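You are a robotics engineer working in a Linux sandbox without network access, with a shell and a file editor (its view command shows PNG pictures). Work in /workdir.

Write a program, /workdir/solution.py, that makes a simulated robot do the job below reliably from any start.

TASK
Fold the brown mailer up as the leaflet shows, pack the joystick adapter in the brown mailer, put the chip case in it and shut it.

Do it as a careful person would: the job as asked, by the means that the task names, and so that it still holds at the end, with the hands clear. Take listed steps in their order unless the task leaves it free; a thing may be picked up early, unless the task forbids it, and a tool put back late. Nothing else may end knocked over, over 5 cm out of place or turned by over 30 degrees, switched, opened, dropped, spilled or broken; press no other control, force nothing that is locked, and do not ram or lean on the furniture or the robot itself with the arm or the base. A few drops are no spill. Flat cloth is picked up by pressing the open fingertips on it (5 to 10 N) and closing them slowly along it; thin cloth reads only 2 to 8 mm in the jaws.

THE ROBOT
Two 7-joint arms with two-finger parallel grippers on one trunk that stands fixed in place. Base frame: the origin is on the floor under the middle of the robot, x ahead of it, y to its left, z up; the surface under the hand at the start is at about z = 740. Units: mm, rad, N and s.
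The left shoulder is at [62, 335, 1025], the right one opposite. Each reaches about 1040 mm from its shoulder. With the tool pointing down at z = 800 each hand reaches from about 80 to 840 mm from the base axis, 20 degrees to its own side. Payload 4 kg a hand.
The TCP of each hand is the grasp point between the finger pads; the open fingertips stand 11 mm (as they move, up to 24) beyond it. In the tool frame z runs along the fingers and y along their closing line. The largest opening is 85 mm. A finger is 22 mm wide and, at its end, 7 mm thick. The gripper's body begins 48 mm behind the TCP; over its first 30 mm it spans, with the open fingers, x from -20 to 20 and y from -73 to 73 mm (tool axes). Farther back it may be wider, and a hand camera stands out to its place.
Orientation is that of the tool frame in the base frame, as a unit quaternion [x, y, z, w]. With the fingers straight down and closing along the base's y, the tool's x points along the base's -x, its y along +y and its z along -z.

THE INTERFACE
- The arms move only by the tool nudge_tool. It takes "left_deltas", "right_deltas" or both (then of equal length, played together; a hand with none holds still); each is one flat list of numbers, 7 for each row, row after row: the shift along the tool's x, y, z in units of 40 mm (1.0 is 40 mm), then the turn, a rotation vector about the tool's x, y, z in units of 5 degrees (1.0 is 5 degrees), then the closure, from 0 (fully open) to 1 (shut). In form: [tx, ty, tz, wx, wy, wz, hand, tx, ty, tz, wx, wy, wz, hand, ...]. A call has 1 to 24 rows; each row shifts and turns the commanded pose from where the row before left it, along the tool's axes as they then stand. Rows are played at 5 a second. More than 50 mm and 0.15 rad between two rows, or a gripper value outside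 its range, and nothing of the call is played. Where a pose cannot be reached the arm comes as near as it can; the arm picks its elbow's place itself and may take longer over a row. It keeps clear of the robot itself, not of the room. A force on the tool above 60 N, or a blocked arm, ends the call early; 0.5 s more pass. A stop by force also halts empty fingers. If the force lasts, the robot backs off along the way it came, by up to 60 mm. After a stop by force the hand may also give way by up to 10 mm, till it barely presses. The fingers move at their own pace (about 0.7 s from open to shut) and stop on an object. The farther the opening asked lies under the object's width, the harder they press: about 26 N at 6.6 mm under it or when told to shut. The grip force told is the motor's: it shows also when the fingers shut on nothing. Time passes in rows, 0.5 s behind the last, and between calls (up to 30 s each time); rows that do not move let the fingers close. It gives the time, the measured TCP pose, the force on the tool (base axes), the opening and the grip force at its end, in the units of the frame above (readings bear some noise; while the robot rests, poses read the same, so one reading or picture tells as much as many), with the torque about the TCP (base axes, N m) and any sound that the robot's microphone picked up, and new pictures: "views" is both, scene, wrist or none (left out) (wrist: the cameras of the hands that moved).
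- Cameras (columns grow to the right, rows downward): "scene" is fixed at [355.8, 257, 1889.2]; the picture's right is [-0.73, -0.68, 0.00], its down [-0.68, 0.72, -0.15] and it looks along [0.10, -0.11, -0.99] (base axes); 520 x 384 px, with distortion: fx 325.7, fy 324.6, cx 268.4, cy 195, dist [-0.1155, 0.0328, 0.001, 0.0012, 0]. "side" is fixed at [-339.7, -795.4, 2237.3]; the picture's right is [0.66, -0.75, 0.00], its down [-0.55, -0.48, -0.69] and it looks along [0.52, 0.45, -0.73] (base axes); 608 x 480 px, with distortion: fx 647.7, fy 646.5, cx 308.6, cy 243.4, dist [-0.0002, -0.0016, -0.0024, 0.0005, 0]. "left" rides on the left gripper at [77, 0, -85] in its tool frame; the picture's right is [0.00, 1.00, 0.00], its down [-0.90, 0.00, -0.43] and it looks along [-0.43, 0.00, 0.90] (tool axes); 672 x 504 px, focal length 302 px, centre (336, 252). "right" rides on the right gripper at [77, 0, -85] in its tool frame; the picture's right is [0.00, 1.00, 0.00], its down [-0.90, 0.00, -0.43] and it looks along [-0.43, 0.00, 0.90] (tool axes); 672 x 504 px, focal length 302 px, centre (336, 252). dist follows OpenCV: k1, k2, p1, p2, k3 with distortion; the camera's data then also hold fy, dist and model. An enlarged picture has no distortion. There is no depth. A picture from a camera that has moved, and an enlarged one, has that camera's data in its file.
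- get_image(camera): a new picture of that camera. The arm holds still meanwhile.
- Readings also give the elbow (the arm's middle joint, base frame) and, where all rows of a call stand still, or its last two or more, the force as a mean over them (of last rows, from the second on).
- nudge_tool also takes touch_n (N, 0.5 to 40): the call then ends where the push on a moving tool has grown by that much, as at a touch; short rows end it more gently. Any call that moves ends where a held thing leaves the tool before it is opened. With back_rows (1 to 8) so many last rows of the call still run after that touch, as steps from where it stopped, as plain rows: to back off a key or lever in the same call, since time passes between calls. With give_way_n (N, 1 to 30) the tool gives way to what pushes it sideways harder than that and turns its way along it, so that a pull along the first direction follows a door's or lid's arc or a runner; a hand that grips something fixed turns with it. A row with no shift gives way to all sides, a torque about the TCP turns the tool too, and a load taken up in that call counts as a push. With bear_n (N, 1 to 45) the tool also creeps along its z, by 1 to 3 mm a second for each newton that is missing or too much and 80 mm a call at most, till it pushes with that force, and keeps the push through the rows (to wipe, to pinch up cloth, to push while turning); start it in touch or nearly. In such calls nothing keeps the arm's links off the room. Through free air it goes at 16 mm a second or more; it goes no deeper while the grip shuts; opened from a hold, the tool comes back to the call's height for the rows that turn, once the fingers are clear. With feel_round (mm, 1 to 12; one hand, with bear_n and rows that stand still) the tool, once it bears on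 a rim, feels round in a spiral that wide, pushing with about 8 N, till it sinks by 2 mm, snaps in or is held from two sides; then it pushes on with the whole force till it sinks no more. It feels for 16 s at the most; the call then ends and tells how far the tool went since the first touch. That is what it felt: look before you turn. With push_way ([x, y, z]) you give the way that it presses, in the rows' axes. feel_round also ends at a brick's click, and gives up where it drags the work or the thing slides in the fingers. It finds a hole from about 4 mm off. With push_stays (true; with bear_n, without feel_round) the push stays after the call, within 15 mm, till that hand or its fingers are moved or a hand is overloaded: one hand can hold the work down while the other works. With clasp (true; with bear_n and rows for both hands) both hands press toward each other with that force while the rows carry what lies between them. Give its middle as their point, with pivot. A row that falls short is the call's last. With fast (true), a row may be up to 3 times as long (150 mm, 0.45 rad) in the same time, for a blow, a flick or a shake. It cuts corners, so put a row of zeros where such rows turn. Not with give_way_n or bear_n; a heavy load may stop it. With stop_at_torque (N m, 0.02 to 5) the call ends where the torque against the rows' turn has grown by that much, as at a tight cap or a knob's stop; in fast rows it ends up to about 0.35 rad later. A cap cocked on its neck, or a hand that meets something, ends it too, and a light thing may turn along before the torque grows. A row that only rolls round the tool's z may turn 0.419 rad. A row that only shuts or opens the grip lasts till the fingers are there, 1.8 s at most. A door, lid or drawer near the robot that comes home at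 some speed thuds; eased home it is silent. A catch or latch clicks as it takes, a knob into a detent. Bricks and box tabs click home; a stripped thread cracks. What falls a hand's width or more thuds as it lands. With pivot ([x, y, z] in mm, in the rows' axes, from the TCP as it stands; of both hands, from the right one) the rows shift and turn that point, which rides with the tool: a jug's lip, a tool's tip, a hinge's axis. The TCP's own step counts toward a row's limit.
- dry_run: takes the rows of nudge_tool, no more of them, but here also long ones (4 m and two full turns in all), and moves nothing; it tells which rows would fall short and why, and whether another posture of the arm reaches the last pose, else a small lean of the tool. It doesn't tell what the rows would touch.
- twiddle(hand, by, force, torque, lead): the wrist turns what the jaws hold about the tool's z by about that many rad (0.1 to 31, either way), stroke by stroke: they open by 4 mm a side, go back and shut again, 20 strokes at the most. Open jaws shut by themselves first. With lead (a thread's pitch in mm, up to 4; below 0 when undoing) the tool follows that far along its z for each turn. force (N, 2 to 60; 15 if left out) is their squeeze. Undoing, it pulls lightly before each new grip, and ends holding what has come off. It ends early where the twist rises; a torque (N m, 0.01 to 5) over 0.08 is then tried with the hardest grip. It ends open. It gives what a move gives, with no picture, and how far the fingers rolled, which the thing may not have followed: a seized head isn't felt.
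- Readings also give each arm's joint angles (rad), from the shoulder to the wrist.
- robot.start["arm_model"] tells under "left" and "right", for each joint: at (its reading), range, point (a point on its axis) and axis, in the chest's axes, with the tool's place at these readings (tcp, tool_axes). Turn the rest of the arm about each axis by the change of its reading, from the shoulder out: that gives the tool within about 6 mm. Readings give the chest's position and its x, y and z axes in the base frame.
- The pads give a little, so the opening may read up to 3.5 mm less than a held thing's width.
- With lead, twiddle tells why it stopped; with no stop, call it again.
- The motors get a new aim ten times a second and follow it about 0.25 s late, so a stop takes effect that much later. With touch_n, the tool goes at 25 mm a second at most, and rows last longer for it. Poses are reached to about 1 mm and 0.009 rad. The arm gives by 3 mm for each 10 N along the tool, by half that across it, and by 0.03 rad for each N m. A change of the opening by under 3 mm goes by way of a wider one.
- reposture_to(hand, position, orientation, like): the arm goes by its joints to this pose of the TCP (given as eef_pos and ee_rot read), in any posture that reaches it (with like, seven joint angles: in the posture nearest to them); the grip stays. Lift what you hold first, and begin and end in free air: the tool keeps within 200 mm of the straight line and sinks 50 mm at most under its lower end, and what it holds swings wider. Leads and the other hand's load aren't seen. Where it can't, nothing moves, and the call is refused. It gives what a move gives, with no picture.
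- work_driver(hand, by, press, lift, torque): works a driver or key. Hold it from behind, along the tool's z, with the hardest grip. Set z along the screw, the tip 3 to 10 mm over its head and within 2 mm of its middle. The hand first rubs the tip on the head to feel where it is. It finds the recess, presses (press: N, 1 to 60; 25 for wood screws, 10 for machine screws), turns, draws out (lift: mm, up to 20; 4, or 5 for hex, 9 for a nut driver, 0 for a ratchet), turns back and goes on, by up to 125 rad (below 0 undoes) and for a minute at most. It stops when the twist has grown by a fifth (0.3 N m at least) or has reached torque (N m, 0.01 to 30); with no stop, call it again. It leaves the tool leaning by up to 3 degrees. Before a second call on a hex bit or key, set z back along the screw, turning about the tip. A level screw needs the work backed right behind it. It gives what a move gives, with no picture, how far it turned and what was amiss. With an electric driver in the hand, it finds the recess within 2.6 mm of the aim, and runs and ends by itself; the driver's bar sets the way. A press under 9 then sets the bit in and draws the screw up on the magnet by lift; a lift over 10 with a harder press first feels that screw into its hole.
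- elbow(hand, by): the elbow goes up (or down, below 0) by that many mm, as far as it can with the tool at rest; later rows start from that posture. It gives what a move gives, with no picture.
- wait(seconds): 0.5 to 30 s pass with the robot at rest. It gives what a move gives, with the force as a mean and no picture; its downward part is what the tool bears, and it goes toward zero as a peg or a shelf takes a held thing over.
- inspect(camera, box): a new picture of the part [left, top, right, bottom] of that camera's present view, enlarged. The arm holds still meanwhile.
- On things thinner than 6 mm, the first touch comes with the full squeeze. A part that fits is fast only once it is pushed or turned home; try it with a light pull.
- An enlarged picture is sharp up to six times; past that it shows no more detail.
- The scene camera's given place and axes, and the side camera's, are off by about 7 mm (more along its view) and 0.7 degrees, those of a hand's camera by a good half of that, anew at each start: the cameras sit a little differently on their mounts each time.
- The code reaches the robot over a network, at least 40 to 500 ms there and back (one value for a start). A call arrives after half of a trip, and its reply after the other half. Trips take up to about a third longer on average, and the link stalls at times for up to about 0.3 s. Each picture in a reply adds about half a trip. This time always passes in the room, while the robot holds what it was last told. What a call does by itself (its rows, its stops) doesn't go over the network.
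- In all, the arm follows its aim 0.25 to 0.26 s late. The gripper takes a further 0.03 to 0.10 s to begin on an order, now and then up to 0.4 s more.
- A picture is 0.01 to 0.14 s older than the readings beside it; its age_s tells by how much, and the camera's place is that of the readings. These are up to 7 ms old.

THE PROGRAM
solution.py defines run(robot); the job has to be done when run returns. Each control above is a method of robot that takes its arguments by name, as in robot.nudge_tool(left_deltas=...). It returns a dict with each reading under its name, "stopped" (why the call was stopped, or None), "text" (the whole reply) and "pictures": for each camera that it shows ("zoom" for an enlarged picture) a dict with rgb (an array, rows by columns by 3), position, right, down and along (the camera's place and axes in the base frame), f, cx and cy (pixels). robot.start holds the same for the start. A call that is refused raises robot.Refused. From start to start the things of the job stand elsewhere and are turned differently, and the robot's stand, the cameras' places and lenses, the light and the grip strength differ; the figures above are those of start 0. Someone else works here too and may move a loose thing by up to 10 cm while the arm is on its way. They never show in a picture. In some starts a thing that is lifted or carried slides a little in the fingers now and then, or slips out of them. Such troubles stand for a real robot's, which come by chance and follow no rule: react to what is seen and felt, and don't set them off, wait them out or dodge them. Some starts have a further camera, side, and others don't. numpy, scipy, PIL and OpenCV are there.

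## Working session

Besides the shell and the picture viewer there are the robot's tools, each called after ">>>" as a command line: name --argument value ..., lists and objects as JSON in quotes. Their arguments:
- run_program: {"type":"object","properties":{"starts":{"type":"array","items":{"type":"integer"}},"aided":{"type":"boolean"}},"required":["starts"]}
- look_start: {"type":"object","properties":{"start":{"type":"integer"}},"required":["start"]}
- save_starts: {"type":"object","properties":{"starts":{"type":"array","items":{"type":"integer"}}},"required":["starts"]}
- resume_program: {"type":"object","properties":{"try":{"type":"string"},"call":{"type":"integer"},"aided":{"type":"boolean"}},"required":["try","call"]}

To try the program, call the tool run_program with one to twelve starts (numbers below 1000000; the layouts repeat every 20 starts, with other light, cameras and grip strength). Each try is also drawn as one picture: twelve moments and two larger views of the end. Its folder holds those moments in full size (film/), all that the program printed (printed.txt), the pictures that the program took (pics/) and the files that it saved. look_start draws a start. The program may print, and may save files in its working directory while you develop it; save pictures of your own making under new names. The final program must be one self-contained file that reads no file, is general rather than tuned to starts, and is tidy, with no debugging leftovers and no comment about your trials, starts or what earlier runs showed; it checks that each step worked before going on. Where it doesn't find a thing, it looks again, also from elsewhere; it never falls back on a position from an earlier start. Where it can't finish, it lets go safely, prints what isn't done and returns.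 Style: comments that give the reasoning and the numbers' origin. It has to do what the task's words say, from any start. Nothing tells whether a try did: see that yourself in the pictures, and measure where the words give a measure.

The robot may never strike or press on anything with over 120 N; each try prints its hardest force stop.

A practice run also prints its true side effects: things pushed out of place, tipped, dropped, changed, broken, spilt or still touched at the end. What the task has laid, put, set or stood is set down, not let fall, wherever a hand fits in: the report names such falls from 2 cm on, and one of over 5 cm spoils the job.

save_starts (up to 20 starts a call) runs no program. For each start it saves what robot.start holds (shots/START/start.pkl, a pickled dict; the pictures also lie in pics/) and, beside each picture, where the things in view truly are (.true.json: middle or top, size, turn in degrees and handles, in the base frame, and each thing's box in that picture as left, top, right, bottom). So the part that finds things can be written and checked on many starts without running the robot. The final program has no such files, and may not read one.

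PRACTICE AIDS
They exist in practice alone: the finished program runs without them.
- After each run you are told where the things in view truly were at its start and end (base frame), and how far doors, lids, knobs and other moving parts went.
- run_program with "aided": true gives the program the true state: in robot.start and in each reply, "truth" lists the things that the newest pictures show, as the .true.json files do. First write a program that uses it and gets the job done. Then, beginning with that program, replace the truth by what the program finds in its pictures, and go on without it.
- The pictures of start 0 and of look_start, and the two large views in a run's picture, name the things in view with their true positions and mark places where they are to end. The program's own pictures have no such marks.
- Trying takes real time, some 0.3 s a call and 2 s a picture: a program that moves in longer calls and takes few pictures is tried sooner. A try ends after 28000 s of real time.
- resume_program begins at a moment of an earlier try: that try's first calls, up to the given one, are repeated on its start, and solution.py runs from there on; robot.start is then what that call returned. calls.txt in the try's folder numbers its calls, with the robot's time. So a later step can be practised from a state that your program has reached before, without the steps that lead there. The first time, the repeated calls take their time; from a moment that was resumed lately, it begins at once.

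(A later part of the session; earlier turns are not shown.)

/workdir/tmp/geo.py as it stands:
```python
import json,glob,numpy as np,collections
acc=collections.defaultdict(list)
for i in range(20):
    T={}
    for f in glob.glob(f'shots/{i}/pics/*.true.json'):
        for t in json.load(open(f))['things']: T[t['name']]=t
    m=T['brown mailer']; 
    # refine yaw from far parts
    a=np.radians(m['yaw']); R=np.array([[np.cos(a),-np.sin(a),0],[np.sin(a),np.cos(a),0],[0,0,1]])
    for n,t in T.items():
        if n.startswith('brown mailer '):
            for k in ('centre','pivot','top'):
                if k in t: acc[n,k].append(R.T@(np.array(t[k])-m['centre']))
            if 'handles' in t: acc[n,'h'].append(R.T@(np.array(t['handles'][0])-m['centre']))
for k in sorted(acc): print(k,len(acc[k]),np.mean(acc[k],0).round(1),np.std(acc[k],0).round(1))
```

```bash
cd /workdir && cat src/10_motion.py src/20_blank.py
```

```text
import numpy as np
import cv2
from scipy.optimize import least_squares
from scipy.spatial.transform import Rotation

HANDS = ('left', 'right')
OTHER = {'left': 'right', 'right': 'left'}
TABLE = 740.0          # height of the table top in the base frame
OPEN = 85.0            # largest opening of the jaws
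EASY_ROLL = {'left': -35.0, 'right': 35.0}     # camera bearing with the last joint in mid range
UP = np.array([0.0, 0.0, 1.0])
GIVE = 0.4             # mm that a stretched arm gives for each newton


class Trouble(Exception):
    """A step did not work and cannot be made good."""


def vec(*parts):
    return np.array(parts, float)


def sin(deg):
    return np.sin(np.radians(deg))


def cos(deg):
    return np.cos(np.radians(deg))


def wrap(deg):
    return (deg + 180) % 360 - 180


def turn(axis, deg):
    axis = np.asarray(axis, float)
    return Rotation.from_rotvec(axis / np.linalg.norm(axis) * np.radians(deg)).as_matrix()


def attitude(camera, toward=0.0, lean=0.0):
    """Tool axes: fingers down, the hand camera at the bearing `camera`, then the
    wrist leant by `lean` degrees to the bearing `toward`."""
    x = vec(cos(camera), sin(camera), 0)
    upright = np.column_stack([x, np.cross(-UP, x), -UP])
    return turn((-sin(toward), cos(toward), 0), lean) @ upright


def tip_reach(width):
    """How far the fingertips stand beyond the TCP: they swing on links of 57.5 mm,
    from 11 mm when open to 24 mm when shut."""
    return np.sqrt(57.5 ** 2 - (width / 2 - 5.7) ** 2) - 33.2


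class Frame:
    """A place on the table and a bearing; z counts from the table top."""

    def __init__(self, x, y, yaw):
        self.x, self.y, self.yaw = float(x), float(y), float(yaw)
        self.origin = vec(x, y, TABLE)
        self.axes = turn(UP, yaw)

    def out(self, point):
        return self.origin + np.asarray(point, float) @ self.axes.T

    def into(self, point):
        return (np.asarray(point, float) - self.origin) @ self.axes

    def pose(self, tip, axes, width, pad=0, rows=None):
        """The hand with the point between its fingertips at `tip`, or with `pad` +-1
        the end of the pad on that side of the tool's y."""
        axes = self.axes @ axes
        return Pose(self.out(tip) - axes[:, 1] * pad * width / 2, axes, width, rows)


ROOM = Frame(0, 0, 0)


class Pose:
    """A hand's pose in the base frame, and in how many rows to get there."""

    def __init__(self, tip, axes, width, rows=None):
        self.tip, self.axes, self.width, self.rows = tip, axes, float(width), rows

    @property
    def tcp(self):
        return self.tip - self.axes[:, 2] * tip_reach(self.width)

    def shifted(self, by=(0, 0, 0), width=None, rows=None):
        return Pose(self.tip + by, self.axes, self.width if width is None else width, rows)

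    def pressing(self, force, rows=None):
        """The aim that makes the hand press with `force` on something at this pose."""
        return self.shifted(GIVE * force, rows=rows)


class Arms:
    """Plays paths of poses as rows, and keeps track of what each hand was last told."""

    def __init__(self, robot):
        self.robot = robot
        self.reply = robot.start
        self.aim = {}
        for hand in HANDS:
            width = robot.start[hand + '_width']
            self.resync(hand, OPEN if width > 82 else width)

    def pose(self, hand):
        """The measured pose."""
        axes = Rotation.from_quat(self.reply[hand + '_ee_rot']).as_matrix()
        width = float(np.clip(self.reply[hand + '_width'], 0, OPEN))
        return Pose(self.reply[hand + '_eef_pos'] + axes[:, 2] * tip_reach(width), axes, width)

    def force(self, hand):
        return np.array(self.reply.get(hand + '_mean force', self.reply[hand + '_ft_force']), float)

    def resync(self, hand, width):
        """Rows count from the commanded pose: the measured one plus what the arm gives."""
        now, force = self.pose(hand), self.force(hand)
        aim = Pose(now.tcp + now.axes[:, 2] * tip_reach(width), now.axes, width)
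        self.aim[hand] = aim.pressing(-force) if self.loaded(hand) else aim

    def loaded(self, hand):
        return np.linalg.norm(self.force(hand)) > 2.5      # the readings' noise is about 0.6 N

    def camera_bearing(self, hand):
        """The bearing of the hand camera, unwound by the wrist's last joint."""
        now = self.pose(hand)
        forearm = now.tcp - now.axes[:, 2] * 310 - self.reply[hand + '_elbow']
        joint = np.degrees(self.reply[hand + '_joint angles'][6]) * (1 if hand == 'right' else -1)
        guess = np.degrees(np.arctan2(forearm[1], forearm[0])) + joint
        return guess + wrap(self.split(now.axes)[0] - guess)

    @staticmethod
    def split(axes):
        """The inverse of attitude()."""
        back = -axes[:, 2]
        toward = np.degrees(np.arctan2(back[1], back[0]))
        lean = np.degrees(np.arccos(np.clip(back[2], -1, 1)))
        x = turn((-sin(toward), cos(toward), 0), -lean) @ axes[:, 0]
        return np.degrees(np.arctan2(x[1], x[0])), toward, lean

    def rows(self, start, path, step):
        """Cuts a path into rows within the limits of 50 mm and 0.15 rad."""
        poses = [start]
        for goal in path:
            last = poses[-1]
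            twist = Rotation.from_matrix(last.axes.T @ goal.axes).as_rotvec()
            reach = np.linalg.norm(goal.tcp - last.tcp)
            count = max(reach / 46, np.linalg.norm(twist) / 0.145, goal.rows or reach / step, 1)
            count = int(np.ceil(count - 1e-6))
            for i in range(1, count + 1):
                share = i / count
                # Small changes of the opening go by way of a wider one, so they are made at once.
                steady = abs(goal.width - last.width) / count >= 3.5
                poses.append(Pose(last.tip + (goal.tip - last.tip) * share,
                                  last.axes @ Rotation.from_rotvec(twist * share).as_matrix(),
                                  last.width + (goal.width - last.width) * share if steady else goal.width))
        return poses

    @staticmethod
    def deltas(poses):
        flat = []
        for a, b in zip(poses, poses[1:]):
            flat += list(a.axes.T @ (b.tcp - a.tcp) / 40)
            flat += list(np.degrees(Rotation.from_matrix(a.axes.T @ b.axes).as_rotvec()) / 5)
            flat.append(1 - b.width / OPEN)
        return [float(x) for x in flat]

    def move(self, paths, step=40, **options):
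        """Plays the hands' paths together. Returns False if a force or a touch ended it early."""
        poses = {hand: self.rows(self.aim[hand], path, step) for hand, path in paths.items()}
        count = max(map(len, poses.values())) - 1
        for row in poses.values():
            row += [row[-1]] * (count + 1 - len(row))
        views = options.pop('views', None)
        for first in range(0, count, 24):
            part = {hand: row[first:first + 25] for hand, row in poses.items()}
            if views and first + 24 >= count:
                options['views'] = views
            self.reply = self.robot.nudge_tool(
                **{hand + '_deltas': self.deltas(row) for hand, row in part.items()}, **options)
            for hand, row in part.items():
                self.settle(hand, row[-1], bool(self.reply['stopped']) or 'bear_n' in options)
            if self.reply['stopped']:
                return False
        return True

    def settle(self, hand, aim, unsure):
        """Under load the aim is what was ordered. A free hand counts on from where it
        really is, which also cancels the millimetre or two by which it misses."""
        if unsure or not self.loaded(hand):
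            self.resync(hand, aim.width)
        else:
            self.aim[hand] = aim.shifted()

    def press(self, hand, force):
        """Lowers the aim of a hand that touches something till it bears down with `force`."""
        for _ in range(3):
            missing = force - self.force(hand)[2]
            if abs(missing) < 0.15 * force:
                return
            self.move({hand: [self.aim[hand].pressing(-missing * UP, rows=2)]})

    def wait(self, seconds):
        self.reply = self.robot.wait(seconds=seconds)

    def set_elbow(self, hand, inward=0.0):
        """Swings the elbow, with the tool at rest in free air, to `inward` mm inside the
        upright plane through shoulder and wrist. Rolls and leans carry it outward bit
        by bit, and there is a wall beside the table."""
        model = self.robot.start['arm_model'][hand]
        side = 1 if hand == 'left' else -1

        def chain(angles):
            axes, shift, joints = np.eye(3), np.zeros(3), []
            for point, axis, angle, at in zip(model['point'], model['axis'], angles, model['at']):
                joints.append(axes @ point + shift)
                step = turn(axis, np.degrees(angle - at))
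                axes, shift = axes @ step, shift + axes @ (point - step @ point)
            shoulder, elbow, wrist = joints[1], joints[3], joints[5]
            across = np.cross(wrist - shoulder, UP) * side
            return axes @ model['tcp'] + shift, axes, (elbow - shoulder) @ across / np.linalg.norm(across)

        now = np.array(self.reply[hand + '_joint angles'])
        tcp, axes, offset = chain(now)
        if abs(offset - inward) < 30:
            return

        def error(angles):
            other = chain(angles)
            return np.r_[other[0] - tcp, 300 * Rotation.from_matrix(axes.T @ other[1]).as_rotvec(),
                         0.2 * (other[2] - inward)]

        low, high = np.array(model['range']).T
        like = least_squares(error, np.clip(now, low + 0.11, high - 0.11), bounds=(low + 0.1, high - 0.1)).x
        aim = self.aim[hand]
        try:
            self.reply = self.robot.reposture_to(
                hand=hand, position=aim.tcp.tolist(), like=like.tolist(),
                orientation=Rotation.from_matrix(aim.axes).as_quat().tolist())
        except self.robot.Refused:
            return
        self.settle(hand, aim, False)

    def transit(self, hand, goal, height, bearing=None):
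        """A path up to `height`, across and down to `goal`, rolling the wrist the way
        that keeps its last joint off its stops."""
        start = self.aim[hand]
        camera, toward, lean = self.split(goal.axes)
        camera = EASY_ROLL[hand] + wrap(camera - EASY_ROLL[hand]) if bearing is None else bearing
        camera0, toward0, lean0 = self.split(start.axes)
        camera0 += 360 * round((self.camera_bearing(hand) - camera0) / 360)
        tilt0, tilt1 = lean0 * vec(cos(toward0), sin(toward0)), lean * vec(cos(toward), sin(toward))
        top0 = vec(*start.tip[:2], max(TABLE + height, start.tip[2]))
        top1 = vec(*goal.tip[:2], max(TABLE + height, goal.tip[2]))
        path = [Pose(top0, start.axes, start.width)] if top0[2] > start.tip[2] + 1 else []
        count = int(max(np.linalg.norm(top1 - top0) / 42, 1,
                        np.hypot(camera - camera0, np.linalg.norm(tilt1 - tilt0)) / 7.8) + 0.999)
        for share in np.arange(1, count + 1) / count:
            tilt = tilt0 + (tilt1 - tilt0) * share
            axes = attitude(camera0 + (camera - camera0) * share,
                            np.degrees(np.arctan2(tilt[1], tilt[0])), np.linalg.norm(tilt))
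            path.append(Pose(top0 + (top1 - top0) * share, axes, goal.width, 1))
        if top1[2] > goal.tip[2] + 1:
            path.append(goal)
        return path


# ---------------------------------------------------------------- the mailer
# Its frame: u along the length, v toward the lid, from the middle of the floor.
# Sizes are those of the die-cut blank; hinges lie in the middle of the 3 mm card.
CARD = 3.0
WALL_V = 56.5          # front and back hinges
WALL = 60.0            # height of the front wall
OVERFOLD = 152.0       # a wall folded this far springs back to upright
LID_END = 282.0        # far edge of the tuck flap
HALF_OUTLINE = [(0, -116.5), (90, -116.5), (113, -115), (141.5, -100), (141.5, -57.5), (154.5, -57.5),
                (161, -54), (219, -51), (219, 51), (161, 54), (154.5, 57.5), (141.5, 57.5), (141.5, 100),
                (113, 115), (88, 117), (107, 135), (124, 151), (133.5, 167), (133.5, 203), (82, 220),
                (77, 227), (77, 265), (72, 277), (60, 282), (0, 282)]
OUTLINE = np.array(HALF_OUTLINE + [(-u, v) for u, v in HALF_OUTLINE[-2:0:-1]])
NOOK = (141.5, 57.5)   # the inside corner between an ear and a side wall
WORK_YAW = -180.0      # lid to the right: there both hands can lean as far as the long walls need
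SHOULDER = {'left': vec(62, 335), 'right': vec(62, -335)}


def work_place(edge):
    """Where the long walls are folded: the nooks on the table, the rest short of the leaflet."""
    return Frame(np.clip(450, edge + 170, edge + 200), -10, WORK_YAW)


def farthest(edge, yaw):
    """The leaflet stands 440 mm or more behind the table's edge."""
    return edge + 425 - (OUTLINE @ (cos(yaw), -sin(yaw))).max()


def peg(box, nook, roll, clear=0.3, height=-2.0):
    """The outer finger of the open jaws standing in one of the four nooks, its pad on the
    ear's edge and its side on the side wall's. A lean of 4 degrees keeps the other
    finger off the card. It is aimed under the table top, or it might pass over the card."""
    axes = attitude(90 * roll, 90 - 90 * nook[0], 4)
    return box.pose((*(nook * (NOOK + vec(0, 11) + clear)), height), axes, OPEN, np.sign(axes[0, 1]) * nook[0])


def pegs_fit(box, nook, edge):
    """Whether the left hand can stand on the table in this nook and the right one opposite."""
    left, right = (box.out((*(side * nook * (121, 69)), 0))[:2] for side in (1, -1))
    spans = [np.linalg.norm(spot - SHOULDER[hand]) for hand, spot in zip(HANDS, (left, right))]
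    nearest = box.x - abs((box.axes @ (*(nook * (145, 69)), 0))[0])
    return (left[1] - right[1] > 25 and nearest > max(edge + 15, 235)
            and 270 < min(spans) and max(spans) < 700)


def slide_route(box, nook, edge):
    """Places of the blank for as long as this hold lasts: straight to the middle of the
    table, then round, the way that does not swing the lid over the robot."""
    goal, yaw = work_place(edge), wrap(box.yaw + 90) - 90
    route = [Frame(box.x, box.y, yaw)]
    for angle in np.linspace(yaw, goal.yaw, int(abs(yaw - goal.yaw) / 5) + 2):
        places = [Frame(x, goal.y, angle) for x in np.arange(farthest(edge, angle), edge + 65, -5)]
        places = [place for place in places if pegs_fit(place, nook, edge)]
        if not places or not pegs_fit(box, nook, edge):
            break
        route.append(min(places, key=lambda place: abs(place.x - goal.x)))
    return route


def slide_blank(arms, box, edge):
    """Cages the blank between two fingers in opposite nooks and carries it toward the
    work place. Returns where it should be now."""
    goal = work_place(edge)
    routes = [(slide_route(box, vec(u, v), edge), vec(u, v)) for u in (-1, 1) for v in (-1, 1)]
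    route, nook = min(routes, key=lambda r: (len(r[0]) < 2, abs(r[0][-1].yaw - goal.yaw), abs(r[0][-1].x - goal.x)))
    if len(route) < 2:
        raise Trouble('the blank lies out of reach')
    first, last = route[0], route[-1]
    there, along = {}, {}
    for hand, own in zip(HANDS, (nook, -nook)):
        middle = (first.yaw + last.yaw) / 2
        roll = 1 if abs(wrap(middle + 90 - EASY_ROLL[hand])) < 90 else -1
        bearing = EASY_ROLL[hand] + wrap(middle + 90 * roll - EASY_ROLL[hand]) + first.yaw - middle
        there[hand] = arms.transit(hand, peg(first, own, roll, 9, 60), 120, bearing)
        along[hand] = [peg(first, own, roll, 9, 8), peg(first, own, roll, 9).shifted(rows=3),
                       peg(first, own, roll).shifted(rows=3)]
        for before, place in zip(route, route[1:] + [last]):
            rows = int(np.hypot(place.x - before.x, place.y - before.y) / 20) + 1
            along[hand].append(peg(place, own, roll).shifted(rows=rows))
        along[hand] += [peg(last, own, roll, 5).shifted(rows=2), peg(last, own, roll, 5, 60).shifted(rows=2)]
    arms.move(there)
    for hand in HANDS:
        arms.set_elbow(hand, 40)
    Dbg.frame = last
    arms.move(along, views='wrist')
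    return last
```

```bash
cd /workdir && cat src/30_walls.py src/35_sides.py src/50_items.py
```

```text
def hold_floor(arms, hand, box, spot, axes, height, force=25):
    """A path that pins the blank with the shut fingertips. The aim lies under the card by
    what the arm gives at that force, so the hold lasts while the other hand works."""
    sag = abs(axes[2, 0]) * 11 + abs(axes[2, 1]) * 5     # the lowest corner of the leaning tips
    touch = box.pose((*spot, CARD + sag), axes, 0)
    above = touch.shifted(10 * UP)
    return arms.transit(hand, above, height) + [above, touch.shifted(rows=2), touch.pressing(-force * UP, rows=3)]


def panel_point(side, across, angle, radius, clear=0.0):
    """A point `clear` behind the outer face of the front (side -1) or back (+1) wall."""
    off = CARD / 2 + clear
    return vec(across, side * (WALL_V + radius * cos(angle) + off * sin(angle)),
               CARD / 2 + radius * sin(angle) - off * cos(angle))


def kink_flap(arms, hand, box, side, across, hinge, length, camera, force=12, rise=32, rows=10, width=40, lean=7):
    """Gives a flat flap a lasting kink, so that a finger fits under its edge: the outer pad
    bears on the edge, and friction carries the edge up till the crease yields."""
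    axes = attitude(camera, 90 * side, lean)
    pad = np.sign(axes[1, 1] * side)

    def at(point, rows=None):
        return box.pose(point, axes, width, pad, rows)

    edge = vec(across, side * (hinge + length + 4), -1.5)
    arms.move({hand: [at(edge + 9 * UP), at(edge, 3), at(edge, 1)]})
    way = list(axes.T @ vec(0, -side, 0))
    arms.move({hand: [at(edge, 12)]}, bear_n=force, push_way=way)
    first = box.into(arms.aim[hand].tip + arms.aim[hand].axes[:, 1] * pad * width / 2)
    arc = [at(first + length * vec(0, side * (cos(a) - 1), sin(a)), 1) for a in rise * np.arange(1, rows + 1) / rows]
    arms.move({hand: arc + arc[-1:] * 2}, bear_n=force, push_way=way, views='wrist')
    arms.move({hand: [at(edge + vec(0, side * 12, 30))]}, views='wrist')


def set_crease(arms, hand, goal, seconds=12):
    """Makes up for what the arm gives short of `goal` and stays there: after some 12 s
    a crease keeps six tenths of its fold."""
    for _ in range(3):
        lag = goal.tip - arms.pose(hand).tip
        if np.linalg.norm(lag) < 1.2 or np.linalg.norm(arms.force(hand)) > 35:
            break
        aim = arms.aim[hand].shifted(1.3 * lag, rows=2)
        arms.move({hand: [aim, aim]})
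    arms.wait(seconds)
    peek(arms)


def wedge_under(box, side, across, reach, camera, width):
    """A path that slides the leaning outer pad under a kinked edge at `reach`."""
    axes = attitude(camera, 90 * side, 45)
    pad = np.sign(axes[1, 1] * side)
    return [box.pose((across, side * (reach + out), up), axes, width, pad, rows)
            for out, up, rows in ((12, 20, None), (12, 4.5, 2), (-8, 4.5, 3))]


def fold_back_wall(arms, box):
    holder, hand, camera = 'left', 'right', 180
    length = LID_END - WALL_V
    hover = box.pose((0, LID_END - 16, 30), attitude(camera, 90, 7), 40)
    arms.move({holder: hold_floor(arms, holder, box, (0, 165), attitude(-90, -90, 30), 60),
               hand: arms.transit(hand, hover, 60)})
    arms.press(holder, 28)
    kink_flap(arms, hand, box, 1, 0, 227, 55, camera)
    wedge = wedge_under(box, 1, 0, LID_END, camera, 60)
    arms.move({holder: [arms.aim[holder].shifted(35 * UP)], hand: wedge[:1]})
    arms.move({holder: hold_floor(arms, holder, box, (0, -35), attitude(-90, -90, 30), 20), hand: wedge[:1]})
    arms.press(holder, 28)
    pad = np.sign(attitude(camera)[1, 1])
    path = [box.pose(panel_point(1, 0, a, length - np.interp(a, (0, 20), (12, 30))),
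                     attitude(camera, 90, np.interp(a, (50, 115), (45, 0))),
                     np.interp(a, (55, 75), (60, 35)), pad, 2 if a < 30 else None)
            for a in [4, 9] + list(range(15, 116, 10))]
    arms.move({hand: wedge[1:] + path[:4]}, views='wrist')
    arms.move({hand: path[4:] + [path[-1]]}, views='wrist')
    # Back with the panel till it rests, then off it and round to the wall itself.
    off = box.pose(panel_point(1, 0, 45, length + 25), attitude(camera, 90, 50), 35, pad)
    arms.move({hand: path[-2:4:-1] + [off]}, views='wrist')
    crease_back(arms, box)


def crease_back(arms, box):
    hand = 'right'

    def at(angle, radius=45, lean=28, out=0):
        clear = 11 * abs(cos(angle + lean - 90))       # the tips' upper corner touches
        return box.pose(panel_point(1, 0, angle, radius, clear + out), attitude(90, 90, lean), 0)

    # The shut tips slide down the rising lid to the wall; the lean keeps the gripper's body off it.
    way = [(50, 195, 45), (60, 180, 45), (70, 150, 42), (80, 125, 36), (90, 100, 28), (100, 80, 22),
           (110, 60, 20), (125, 45, 20), (135, 45, 24), (140,), (145,), (149,), (OVERFOLD,), (OVERFOLD,)]
    arms.move({hand: [box.pose((0, 250, 170), attitude(135, 90, 45), 0), at(*way[0], out=25)]})
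    arms.move({hand: [at(*step) for step in way]}, step=15)
    set_crease(arms, hand, at(OVERFOLD))
    arms.move({hand: [at(a) for a in (145, 135, 120, 105, 90)] + [at(90, out=25)]}, step=15, views='wrist')


def fold_front_wall(arms, box):
    holder, hand, camera, across = 'right', 'left', 180, -12
    hover = box.pose((across, -WALL_V - WALL - 10, 40), attitude(camera, -90, 7), 40)
    arms.move({hand: arms.transit(hand, hover, 50), holder: [arms.aim[holder].shifted(box.axes @ vec(0, 30, 200))]})
    arms.set_elbow(hand, 120)
    # The holder leans along the box, out of the worker's way, and comes down clear of the lid.
    axes = attitude(-90, 0, 38)
    arms.move({holder: arms.transit(holder, box.pose((5, -5, 30), axes, 0), 265)})
    arms.move({holder: hold_floor(arms, holder, box, (5, 14), axes, 10)})
    arms.press(holder, 28)
    kink_flap(arms, hand, box, -1, across, WALL_V, WALL, camera)
    axes = attitude(camera, -90, 45)
    path = [box.pose(panel_point(-1, across, a, 47), axes, np.interp(a, (45, 55), (40, 26)), np.sign(-axes[1, 1]))
            for a in list(range(20, 141, 10)) + [145, 149, OVERFOLD, OVERFOLD]]
    arms.move({hand: wedge_under(box, -1, across, WALL_V + WALL, camera, 40) + path[:3]}, views='wrist')
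    arms.move({hand: path[3:]}, views='wrist')
    set_crease(arms, hand, path[-1])
    arms.move({hand: path[-3:5:-1] + [path[6].shifted(40 * UP - box.axes @ vec(0, 30, 0))]}, views='wrist')


# The ends are folded with the lid toward the robot, which keeps the wrists off their stops.
SIDE_YAW = 90.0
HAND_OF = {1: 'left', -1: 'right'}
EAR_U = 90.0           # hinges of the ears
GRIP_U = 45.0          # where a hand pinches the front wall, on its own side


def outward(side, lean, swing=0):
    """Tool axes leaning out over one end of the box, with the camera away from the lid;
    `swing` turns the whole toward the front."""
    return attitude(-90 - side * swing, 90 - side * (90 + swing), lean)


def grip_pose(box, side, width, height=28, rows=None):
    """At the front wall, with the camera outward to leave room for the other hand."""
    return box.pose((side * GRIP_U, -WALL_V, height), attitude(90 - 90 * side), width, rows=rows)


def take_wall(arms, box, side):
    hand = HAND_OF[side]
    arms.move({hand: arms.transit(hand, grip_pose(box, side, 34, 80), 110)})
    arms.move({hand: [grip_pose(box, side, 34, rows=3), grip_pose(box, side, 34), grip_pose(box, side, 0),
                      grip_pose(box, side, 0, rows=3)]}, views='wrist')


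def carry(arms, box, side, goal):
    """Drags the box over the table by its front wall."""
    turned = wrap(goal.yaw - box.yaw)
    count = int(max(abs(turned) / 6, np.hypot(goal.x - box.x, goal.y - box.y) / 20)) + 1
    places = [Frame(box.x + (goal.x - box.x) * s, box.y + (goal.y - box.y) * s, box.yaw + turned * s)
              for s in np.arange(1, count + 1) / count]
    Dbg.frame = goal
    arms.move({HAND_OF[side]: [grip_pose(place, side, 0, 29) for place in places] + [grip_pose(goal, side, 0, rows=2)]}, views='wrist')
    return goal


def ear_pose(box, side, end, angle, out=0, up=0):
    """The shut tips behind the front (end -1) or back (+1) ear. At the back they lean far
    out to pass under the lid's wing, and push low, since nothing holds that wall upright."""
    if end > 0:
        late = np.interp(angle, (60, 140), (0, 1))
        axes, height, radius = outward(side, 45 + 10 * late, 12 * late), 14 + 6 * late, 42 - 4 * late
    else:
        axes, height, radius = outward(side, 35), 30, 36
    along, normal = vec(side * cos(angle), -end * sin(angle), 0), vec(side * sin(angle), end * cos(angle), 0)
    tips = 11 * abs(normal @ axes[:, 0]) + 5 * abs(normal @ axes[:, 1])
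    return box.pose(vec(side * EAR_U, end * WALL_V, height + up) + along * radius + normal * (CARD / 2 + tips + out), axes, 0)


def fold_ear(arms, box, side, end, fold=165):
    hand = HAND_OF[side]
    start = ear_pose(box, side, end, -30, 20)
    path = [ear_pose(box, side, end, a) for a in list(range(-30, fold - 10, 12)) + [fold - 5, fold]]
    arms.move({hand: arms.transit(hand, start.shifted(box.axes @ vec(side * 55, 0, 30)), 50)})
    arms.move({hand: [start] + path + [path[-1].shifted(rows=4)]})
    arms.move({hand: path[-3:9:-2] + [ear_pose(box, side, end, 85, 10), ear_pose(box, side, end, 85, 75, 30)]}, views='wrist')


def right_back_wall(arms, box, side):
    """Folding its ears leaves the back wall leaning out; a push on the lid's wing stands it up."""
    hand = HAND_OF[side]

    def at(u, v):
        return box.pose((side * u, v, 128), outward(side, 45), 0)

    arms.move({hand: [at(175, 0), at(175, 130), at(108, 130), at(108, 95), at(108, 68).shifted(rows=4),
                      at(108, 68).shifted(rows=2), at(108, 85), at(175, 85)]}, views='wrist')


def roll_side(arms, box, side, far_end):
    """Raises one end of the blank and rolls it over the ears till its tabs lock.
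    `far_end` is how far the other end reaches from the middle."""
    hand, holder = HAND_OF[side], HAND_OF[-side]
    foot, top = vec(93.3, CARD / 2), vec(88, 62.5)       # hinges, as (distance from the middle, height)

    def at(point, lean, width, finger=1, rows=None):
        """The outer (finger 1) or inner (-1) pad's end at `point`."""
        axes = outward(side, lean)
        return box.pose((side * point[0], 0, point[1]), axes, width, finger * side * np.sign(axes[0, 1]), rows)

    def on(hinge, angle, radius):
        return hinge + radius * vec(cos(angle), sin(angle)) + CARD / 2 * vec(sin(angle), -cos(angle))

    # The holder tips the blank about its far end, so that a finger fits under the near one.
    grip = grip_pose(box, -side, 0)
    tip, pivot = turn(box.axes[:, 1], -side * np.degrees(23 / (219 + far_end))), box.out((-side * far_end, 0, 0))
    tipped = Pose(pivot + tip @ (grip.tip - pivot), tip @ grip.axes, 0, 3)
    arms.move({hand: arms.transit(hand, at((236, 25), 45, 50), 50), holder: [tipped]})
    arms.move({hand: [at((236, 8), 45, 50, rows=2), at((206, 8), 45, 50, rows=3), at(on(foot, 12, 106), 45, 50, rows=2)]})
    up = [at(on(foot, a, 106), 45, np.interp(a, (50, 70), (50, 30))) for a in range(20, 91, 10)]
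    over = [at(on(top, a, 44), np.interp(a, (120, 200), (45, 25)), 30) for a in range(105, 201, 12)]
    arms.move({hand: up + over + over[-1:], holder: [grip.shifted(rows=3)]}, views='wrist')
    arms.move({hand: over[-2:3:-1] + [at((75, 112), 45, 30), at((120, 118), 48, 30), at((160, 125), 48, 30)]})
    # Now the inner finger does the pushing, and the outer one follows to prop the outer wall.
    close = [at(p, 48, 60, -1) for p in ((165, 100), (150, 92), (125, 98), (100, 102), (75, 100))]
    for angle, radius, height in ((140, 45, 48), (160, 45, 44), (180, 45, 40), (195, 44, 36), (210, 43, 33),
                                  (225, 41, 31), (238, 38, 31)):
        outer = vec(95.5, height)
        span = on(top, angle, radius) - outer
        close.append(at(outer, np.degrees(np.arctan2(span[1], -span[0])), np.linalg.norm(span), rows=2))
    arms.move({hand: close[:8]}, step=15)
    arms.move({hand: close[8:]}, views='wrist')
    # The tabs must ride up on the floor to reach their slots; a lean takes the pad's friction off them.
    clicks = 0
    for attempt in range(3):
        arms.move({hand: [at((96.5, 33), -4, 25, rows=2), at((96.5, 33), -4, 25)]})
        arms.move({hand: [at((86, 33), -4, 0, 0, 1), at((86, 33), -4, 0, 0, 3)]}, views='wrist')
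        if arms.pose(hand).width > 12:
            arms.move({hand: [at((88, 35), 12, 0, 0, 4), at((88, 35), 12, 0, 0, 2)]}, views='wrist')
        arms.move({hand: [at((90, 33), 0, 0, 0, 3), at((90, 33), 0, 0, 0, 2)]})
        # An eased grip slides down the outer wall and drags the inner one into the slots.
        eased = max(arms.pose(hand).width - 3 - attempt, 3.5)
        arms.move({hand: [at((90, 33), 0, eased, 0, 1), at((90, 33), 0, eased, 0, 2), at((90, 12), 0, eased, 0, 8),
                          at((90, 12), 0, eased, 0, 2)]}, views='wrist')
        clicks = str(arms.reply.get('heard', '')).count('click')
        print(arms.reply.get('heard'), arms.reply[hand + '_grip_force'])
        if clicks:
            break
    arms.move({hand: [at((90, 24), 0, 30, 0, 1), at((90, 24), 0, 30, 0, 2), at((90, 95), 0, 30, 0, 3)]}, views='wrist')


def let_go(arms, box, side):
    """Off the front wall and out to the hand's own side."""
    hand = HAND_OF[side]
    arms.move({hand: [grip_pose(box, side, 30, rows=1), grip_pose(box, side, 30, rows=2), grip_pose(box, side, 30, 90),
                      box.pose((side * 190, -70, 110), outward(side, 25), 0)]})


def fold_ends(arms, box, edge):
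    """Steps 3 to 5 of the leaflet. The box moves away from the working hand, whose
    wrist stands out far when it leans."""
    def place(y):
        return Frame(np.clip(480, edge + 80, edge + 240), y, SIDE_YAW)

    arms.move({'left': arms.transit('left', place(-60).pose((270, 0, 130), outward(1, 20), 0), 100),
               'right': [arms.aim['right'].shifted(90 * UP + box.axes @ vec(0, -25, 0))]})
    take_wall(arms, box, -1)
    box = carry(arms, box, -1, place(-60))
    arms.set_elbow('left', 70)
    fold_ear(arms, box, 1, 1, 172)
    fold_ear(arms, box, 1, -1, 165)
    let_go(arms, box, -1)
    take_wall(arms, box, 1)
    box = carry(arms, box, 1, place(-10))
    arms.set_elbow('right', 30)
    fold_ear(arms, box, -1, 1, 172)
    fold_ear(arms, box, -1, -1, 165)
    right_back_wall(arms, box, -1)
    roll_side(arms, box, -1, 219)
    let_go(arms, box, 1)
    take_wall(arms, box, -1)
    box = carry(arms, box, -1, place(-130))
    arms.set_elbow('left', 70)
    roll_side(arms, box, 1, 95)
    return box


def grasp_axes(hand, item):
    """Fingers down and closing across the item, in the roll that suits the wrist."""
    camera = item.yaw + 90
    if abs(wrap(camera - EASY_ROLL[hand])) > 90:
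        camera += 180
    return attitude(camera)


def pick(arms, hand, item):
    axes = grasp_axes(hand, item)
    at = vec(item.x, item.y, 0)
    arms.move({hand: arms.transit(hand, ROOM.pose(at + 60 * UP, axes, 70), 120)})
    arms.move({hand: [ROOM.pose(at + 12 * UP, axes, 70), ROOM.pose(at + 9 * UP, axes, 70, rows=2),
                      ROOM.pose(at + 2.5 * UP, axes, 0, rows=1), ROOM.pose(at + 2.5 * UP, axes, 0, rows=4),
                      ROOM.pose(at + 60 * UP, axes, 0, rows=3)]})


def park(arms, hand, spot):
    axes = attitude(spot.yaw + 90)
    at = vec(spot.x, spot.y, 0)
    arms.move({hand: arms.transit(hand, ROOM.pose(at + 20 * UP, axes, 0), 60)
               + [ROOM.pose(at + 2.5 * UP, axes, 0, rows=3), ROOM.pose(at + 2.5 * UP, axes, 0, rows=1)]})
    arms.move({hand: [ROOM.pose(at + 7 * UP, axes, 60, rows=1), ROOM.pose(at + 7 * UP, axes, 60, rows=2),
                      ROOM.pose(at + 80 * UP, axes, 60)]})
```

```bash
cd /workdir && cat dev/dbg.py dev/edges.py dev/stage0.py dev/geo.py dev/ik.py dev/mont.py
```

```text
# ---- dev helpers
np.set_printoptions(precision=1,suppress=True,linewidth=200)
class Dbg: frame=ROOM; n=0; T={}; joints=False; quiet=False; both=False
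def short(n): return ''.join(w[0] for w in n.split()[2:]) if n.startswith('brown mailer ') else n[:4]
def note_truth(r,show=True):
    T=r.get('truth') or []
    o=[]
    for t in T:
        Dbg.T[t['name']]=t
        if t['name']=='brown mailer': o.append(f" M{Dbg.frame.into(t['centre'])} y{wrap(t['yaw']-Dbg.frame.yaw):.1f} t{t['tilt']}")
        if 'now' in t and abs(t['now'])>0.9:
            k=short(t['name']); k={'brown mailer left lid wing':'lW','brown mailer right lid wing':'rW'}.get(t['name'],k)
            o.append(k+f"={t['now']:.0f}")
    if show and T and not Dbg.quiet: print('    T',' '.join(sorted(o)))
class Spy:
    def __init__(s,r): s.r=r; s.start=dict(r.start); s.start.setdefault('arm_model',ARM_MODEL); s.Refused=r.Refused; note_truth(r.start,False)
    def __getattr__(s,k):
        def f(**kw):
            r=getattr(s.r,k)(**kw); Dbg.n+=1
            if k in('get_image','inspect'): Dbg.quiet or print(f'#{Dbg.n} pic',end=''); note_truth(r)
            return r
        return f
_move=Arms.move; _wait=Arms.wait
def _report(a,hands,paths=None):
    F=Dbg.frame
    if Dbg.quiet and not a.reply['stopped']: return
    for h in hands:
        p=a.pose(h); s=''
        if paths:
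            g=paths[h][-1]; s=f'd{(p.tip-g.tip)@F.axes} e{np.degrees(Rotation.from_matrix(p.axes.T@g.axes).magnitude()):.0f}'
        q=np.array(a.reply[h+'_joint angles']); lim=np.array([3.05,2.2,3.05,2.53,3.05,2.04,3.05]); near=[f'J{i+1}={q[i]:.2f}' for i in range(7) if abs(q[i])>lim[i]-0.2 or (i==3 and q[i]<0.3)]
        print(f"#{Dbg.n} {a.reply['time_s']:.0f}s {h[0]} {F.into(p.tip)} {s} F{a.force(h)@F.axes} w{p.width:.1f}",*near,f"ey{a.reply[h+'_elbow'][1]:.0f}",(' '.join(f'{x:.2f}' for x in q) if Dbg.joints else ''),(a.reply['stopped'] or '')[:70],a.reply.get('sound',''))
def move(a,paths,step=40,**kw):
    ok=_move(a,paths,step,**kw); _report(a,list(paths),paths)
    if Dbg.both and not Dbg.quiet and len(paths)==1: h=OTHER[list(paths)[0]]; print('      holder',Dbg.frame.into(a.pose(h).tip),a.force(h)@Dbg.frame.axes)
    if kw.get('views'): note_truth(a.reply)
    return ok
def wait(a,t): _wait(a,t); _report(a,HANDS)
Arms.move=move; Arms.wait=wait
def peek(a,cam='side'):
    return a.robot.get_image(camera=cam)
def true_frame(a,cam='scene',name='brown mailer'):
    Dbg.T.pop(name,None)
    for c in (cam,'side','left','right'):
        peek(a,c)
        if name in Dbg.T: break
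    t=Dbg.T[name]; f=Frame(t['centre'][0],t['centre'][1],t['yaw'])
    if name=='brown mailer': Dbg.frame=f
    return f
def variant(a,opts):
    t=Dbg.T['brown mailer']['centre']; L=list(EDGES); k=min(range(20),key=lambda i:np.hypot(L[i][0]-t[0],L[i][1]-t[1]))
    v=opts.get(k,list(opts.values())[0]); print('variant',v); return v
def quiet(q): Dbg.quiet=q
ARM_MODEL={'left': {'at': [0.59481, 0.55536, 1.00932, 1.44374, -0.47037, 1.39871, -2.71626], 'range': [[-3.05433, 3.05433], [-2.19911, 2.19911], [-3.05433, 3.05433], [0.03491, 2.53073], [-3.05433, 3.05433], [-2.04204, 2.04204], [-3.05433, 3.05433]], 'point': [[60.0, 330.0, -128.4], [63.0, 334.5, 0.0], [158.5, 277.6, 178.8], [252.2, 210.0, 354.7], [441.2, 289.4, 316.3], [536.3, 332.3, 298.2], [536.5, 332.1, 130.7]], 'axis': [[0.0, 0.0, -1.0], [0.5603, 0.8283, 0.0], [0.4367, -0.2954, 0.8497], [-0.2974, 0.844, 0.4463], [0.8975, 0.4065, -0.1707], [-0.4126, 0.9109, -0.0002], [0.0006, 0.0, -1.0]], 'slides': [False, False, False, False, False, False, False], 'tcp': [536.6, 332.1, -11.3], 'tool_axes': [[-1.0, 0.0, -0.0006], [0.0, 1.0, 0.0], [0.0006, 0.0, -1.0]]}, 'right': {'at': [0.19321, 0.59498, -0.48398, 1.19398, 0.26721, 1.41354, 2.49512], 'range': [[-3.05433, 3.05433], [-2.19911, 2.19911], [-3.05433, 3.05433], [0.03491, 2.53073], [-3.05433, 3.05433], [-2.04204, 2.04204], [-3.05433, 3.05433]], 'point': [[60.0, -330.0, -128.4], [61.0, -335.3, 0.0], [178.0, -318.9, 174.2], [290.2, -291.2, 350.1], [451.0, -162.1, 319.1], [534.4, -98.9, 302.5], [534.4, -98.8, 135.1]], 'axis': [[0.0, 0.0, 1.0], [-0.192, 0.9814, 0.0], [-0.5501, -0.1076, -0.8281], [-0.548, 0.7948, 0.2608], [-0.7883, -0.595, 0.1566], [-0.6024, 0.7982, -0.0001], [-0.0001, 0.0, 1.0]], 'slides': [False, False, False, False, False, False, False], 'tcp': [534.4, -98.8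, -7.0], 'tool_axes': [[-1.0, 0.0, -0.0001], [0.0, 1.0, 0.0], [0.0001, 0.0, -1.0]]}}
# table edge per layout (from the rectified scene pictures), keyed by mailer centre
EDGES={(528,219):385,(513,129):305,(605,67):375,(477,174):325,(507,218):295,(583,62):280,(546,13):375,(513,213):350,(577,237):405,(403,192):215,(453,212):270,(563,175):410,(478,192):305,(469,41):225,(530,235):350,(380,136):240,(478,65):315,(551,73):320,(516,124):325,(461,148):255}
def true_edge(box): return EDGES[min(EDGES,key=lambda k:np.hypot(k[0]-box.x,k[1]-box.y))]
def stage0(a):
    T=Dbg.T
    t=T['brown mailer']; box=Frame(*t['centre'][:2],t['yaw']); edge=true_edge(box)
    for k in range(3):
        chip=true_frame(a,name='chip case')
        pick(a,'right',chip)
        if a.pose('right').width>30: break
    park(a,'right',Frame(max(edge+55,340),-365,-90))
    goal=work_place(edge)
    for k in range(5):
        box=true_frame(a)
        if abs(wrap(box.yaw-goal.yaw))<4 and np.hypot(box.x-goal.x,box.y-goal.y)<20: break
        slide_blank(a,box,edge)
    return box
# offline clearance model.  usage: exec after solution-like sources;  all in the mailer frame (use Frame(0,0,0))
import glob,itertools
for _f in sorted(glob.glob('/workdir/src/*.py')): exec(open(_f).read())
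np.set_printoptions(precision=1,suppress=True,linewidth=200)
B=Frame(0,0,0)
def _box(x0,x1,y0,y1,z0,z1,d=3.5):
    g=[np.linspace(a,b,max(2,int(abs(b-a)/d)+1)) for a,b in((x0,x1),(y0,y1),(z0,z1))]
    I=np.stack(np.meshgrid(*[np.arange(len(a)) for a in g],indexing='ij'),-1).reshape(-1,3)
    s=np.any((I==0)|(I==[len(a)-1 for a in g]),1); I=I[s]
    return np.stack([g[k][I[:,k]] for k in range(3)],1)
def _link(p,q,hx,r):
    return np.array([(x,p[0]+(q[0]-p[0])*s+r*cos(a),p[1]+(q[1]-p[1])*s+r*sin(a)) for s in np.linspace(0,1,14) for x in(-hx,0,hx) for a in range(0,360,60)])
_fixed={'palm':_box(-20,20,-38,38,-100,-48,6),'cyl':np.array([(37.5*cos(a),37.5*sin(a),z) for a in range(0,360,12) for z in range(-85,-330,-8)]),
 'bbox':_box(-53,-30,-22,22,-121,-82,6),'cam':_box(64,97,-18,18,-115,-81,6),'white':_box(35,76,-46,46,-168,-135,7)}
def gripper(p):
    w=p.width/2; r=tip_reach(p.width); P=dict(_fixed)
    for s in(1,-1):
        m=vec(1,s,1); n='+' if s>0 else '-'
        P['pad'+n]=_box(-11,11,w,w+7.5,r-38,r,2.5)*m
        P['back'+n]=_box(-7.5,7.5,w+7.5,w+14,r-45,r-5)*m
        P['knuck'+n]=np.vstack([_link((w+7,r-44),(w+26,r-50),13,6.5),_link((w+26,r-50),(57+7*w/42.5,-63-24*w/42.5),13,6.5)])*m
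        P['ilink'+n]=_link((w+7,r-44),(12.7,-78),19,6)*m
    return {k:p.tcp+v@p.axes.T-B.origin for k,v in P.items()}
def _rot(o,ax,a):
    T=np.eye(4); T[:3,:3]=turn(ax,a); T[:3,3]=vec(*o,1.5)-T[:3,:3]@vec(*o,1.5); return T
def panels(**A):
    """angles: f,b,lid,t, and per side (prefix r=+u, l=-u): fe,be,o,top,i,w"""
    g=lambda k:A.get(k,0); X=(1,0,0); Y=(0,1,0)
    Tf=_rot((0,-56.5),X,-g('f')); Tb=_rot((0,56.5),X,g('b')); Tl=Tb@_rot((0,117.5),X,g('lid')); Tt=Tl@_rot((0,227),X,g('t'))
    R=lambda a,b,c,d:[(a,c),(b,c),(b,d),(a,d)]
    P={'floor':(np.eye(4),R(-93,93,-56.5,56.5)),'f':(Tf,R(-90,90,-116.5,-56.5)),'b':(Tb,R(-90,90,56.5,117.5)),'lid':(Tl,R(-82,82,117.5,227)),
       't':(Tt,[(-77,227),(77,227),(77,265),(72,277),(60,282),(-60,282),(-72,277),(-77,265)])}
    for s,n in((1,'r'),(-1,'l')):
        H=lambda u,k:_rot((s*u,0),Y,-s*A.get(n+k,g(k))); m=lambda L,t=1:[(s*u,t*v) for u,v in L]
        ear=[(90,60),(141.5,60),(141.5,100),(113,115),(90,115)]
        To=H(93.3,'o'); Tp=To@H(154.5,'top')
        P[n+'fe']=(Tf@H(90,'fe'),m(ear,-1)); P[n+'be']=(Tb@H(90,'be'),m(ear)); P[n+'o']=(To,m(R(93.3,154.5,-57.5,57.5))); P[n+'top']=(Tp,m(R(154.5,161,-54,54)))
        P[n+'i']=(Tp@H(161,'i'),m([(161,-54),(219,-51),(221,-39),(221,39),(219,51),(161,54)]))
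        P[n+'w']=(Tl@H(82,'w'),m([(82,120),(107,135),(124,151),(133.5,167),(133.5,203),(82,220)]))
    return P
def _pdist(Q,T,poly):
    q=(Q-T[:3,3])@T[:3,:3]; a=np.array(poly,float); b=np.roll(a,-1,0); e=b-a; d=q[:,None,:2]-a
    t=np.clip((d*e).sum(2)/(e*e).sum(1),0,1); h=np.linalg.norm(d-t[...,None]*e,axis=2).min(1)
    c=e[:,0]*d[...,1]-e[:,1]*d[...,0]; ins=(c>=0).all(1)|(c<=0).all(1); z=np.abs(q[:,2]-1.5)-1.5
    return np.where(ins,z,np.hypot(h,np.maximum(z,0)))
def clear(p,P,lim=6,skip=()):
    G=gripper(p); o=[]
    for k,Q in G.items():
        if Q[:,2].min()<lim: o.append((Q[:,2].min(),k+':table'))
        for n,(T,poly) in P.items():
            if n in skip: continue
            d=_pdist(Q,T,poly).min()
            if d<lim: o.append((d,k+':'+n))
    return ' '.join(f'{k}={d:.0f}' for d,k in sorted(o))
def apart(p,q):
    from scipy.spatial import cKDTree
    G,H=gripper(p),gripper(q); names=[k for k,v in H.items() for _ in v]; t=cKDTree(np.vstack(list(H.values())))
    best=min((lambda d,i:(d.min(),k+'/'+names[i[d.argmin()]]))(*t.query(Q)) for k,Q in G.items())
    return f'{best[1]}={best[0]:.0f}'
def draw(scenes,views=((0,0),(90,0),(0,90)),S=1.3,c=(0,0,90),size=(420,360)):
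    """scenes: list of (panels,[poses]); views: (azimuth of picture-right, elevation)"""
    rows=[]
    for P,poses in scenes:
        row=[]
        for az,el in views:
            im=np.full((size[1],size[0],3),255,'u1'); r=vec(cos(az),sin(az),0); up=vec(-sin(az)*sin(el),cos(az)*sin(el),cos(el))
            pr=lambda Q:np.stack([size[0]/2+S*(Q-c)@r,size[1]/2-S*(Q-c)@up],-1).round().astype(int)
            for p,col in zip(poses,((200,80,0),(0,140,0))):
                for Q in gripper(p).values():
                    h=cv2.convexHull(pr(Q)); cv2.polylines(im,[h],True,col,1)
            for T,poly in P.values():
                cv2.polylines(im,[pr(np.array([(u,v,1.5) for u,v in poly])@T[:3,:3].T+T[:3,3])],True,(0,0,220),1)
            cv2.rectangle(im,(0,0),size,(0,0,0)); row.append(im)
        rows.append(np.hstack(row))
    cv2.imwrite('/workdir/tmp/m.png',np.vstack(rows))
# offline IK with elbow offset (exec after geo.py)
import pickle
AM=pickle.load(open('/workdir/shots/16/start.pkl','rb'))['arm_model']; CH=vec(0,0,1025)
def fk(hand,q):
    m=AM[hand]; side=1 if hand=='left' else -1
    axes,shift,J=np.eye(3),np.zeros(3),[]
    for p,ax,a,at in zip(m['point'],m['axis'],q,m['at']):
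        J.append(axes@p+shift+CH); st=turn(ax,np.degrees(a-at)); axes,shift=axes@st,shift+axes@(p-st@p)
    ac=np.cross(J[5]-J[1],UP)*side
    return axes@m['tcp']+shift+CH, axes@np.array(m['tool_axes']).T, J, (J[3]-J[1])@ac/np.linalg.norm(ac)
def ik(hand,p,inward=0,q0=None):
    q0=np.array(q0 if q0 is not None else [0.4,0.6,0.05,1.6,0.05,1.0,0.0])
    def e(q):
        t,A,J,o=fk(hand,q); return np.r_[t-p.tcp,300*Rotation.from_matrix(A.T@p.axes).as_rotvec(),0.2*(o-inward)]
    r=least_squares(e,q0,max_nfev=80); J=fk(hand,r.x)[2]
    return r.x,f"q {' '.join(f'{x:.2f}' for x in r.x)} err {np.linalg.norm(r.fun[:6]):.0f} elbow {J[3].round()} wrist {J[5].round()}"
import sys,cv2,numpy as np,os
def mont(files,out,cols=3,w=520,rot=False,gain=1.0):
    ims=[]
    for f in files:
        im=cv2.imread(f)
        if rot: im=im[::-1,::-1]
        im=cv2.resize(im,(w,int(w*0.75)),interpolation=cv2.INTER_AREA)
        im=np.clip(im*gain,0,255).astype(np.uint8)
        cv2.putText(im,os.path.basename(f)[:-4],(3,14),0,0.45,(0,0,255),1)
        ims.append(im)
    while len(ims)%cols: ims.append(ims[0]*0)
    cv2.imwrite(out,np.vstack([np.hstack(ims[r:r+cols]) for r in range(0,len(ims),cols)]))
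if __name__=='__main__':
    import argparse
    p=argparse.ArgumentParser(); p.add_argument('files',nargs='+'); p.add_argument('-o',default='/workdir/tmp/m.png'); p.add_argument('-c',type=int,default=3); p.add_argument('-w',type=int,default=520); p.add_argument('-r',action='store_true'); p.add_argument('-g',type=float,default=1.0)
    a=p.parse_args(); mont(a.files,a.o,a.c,a.w,a.r,a.g)
```

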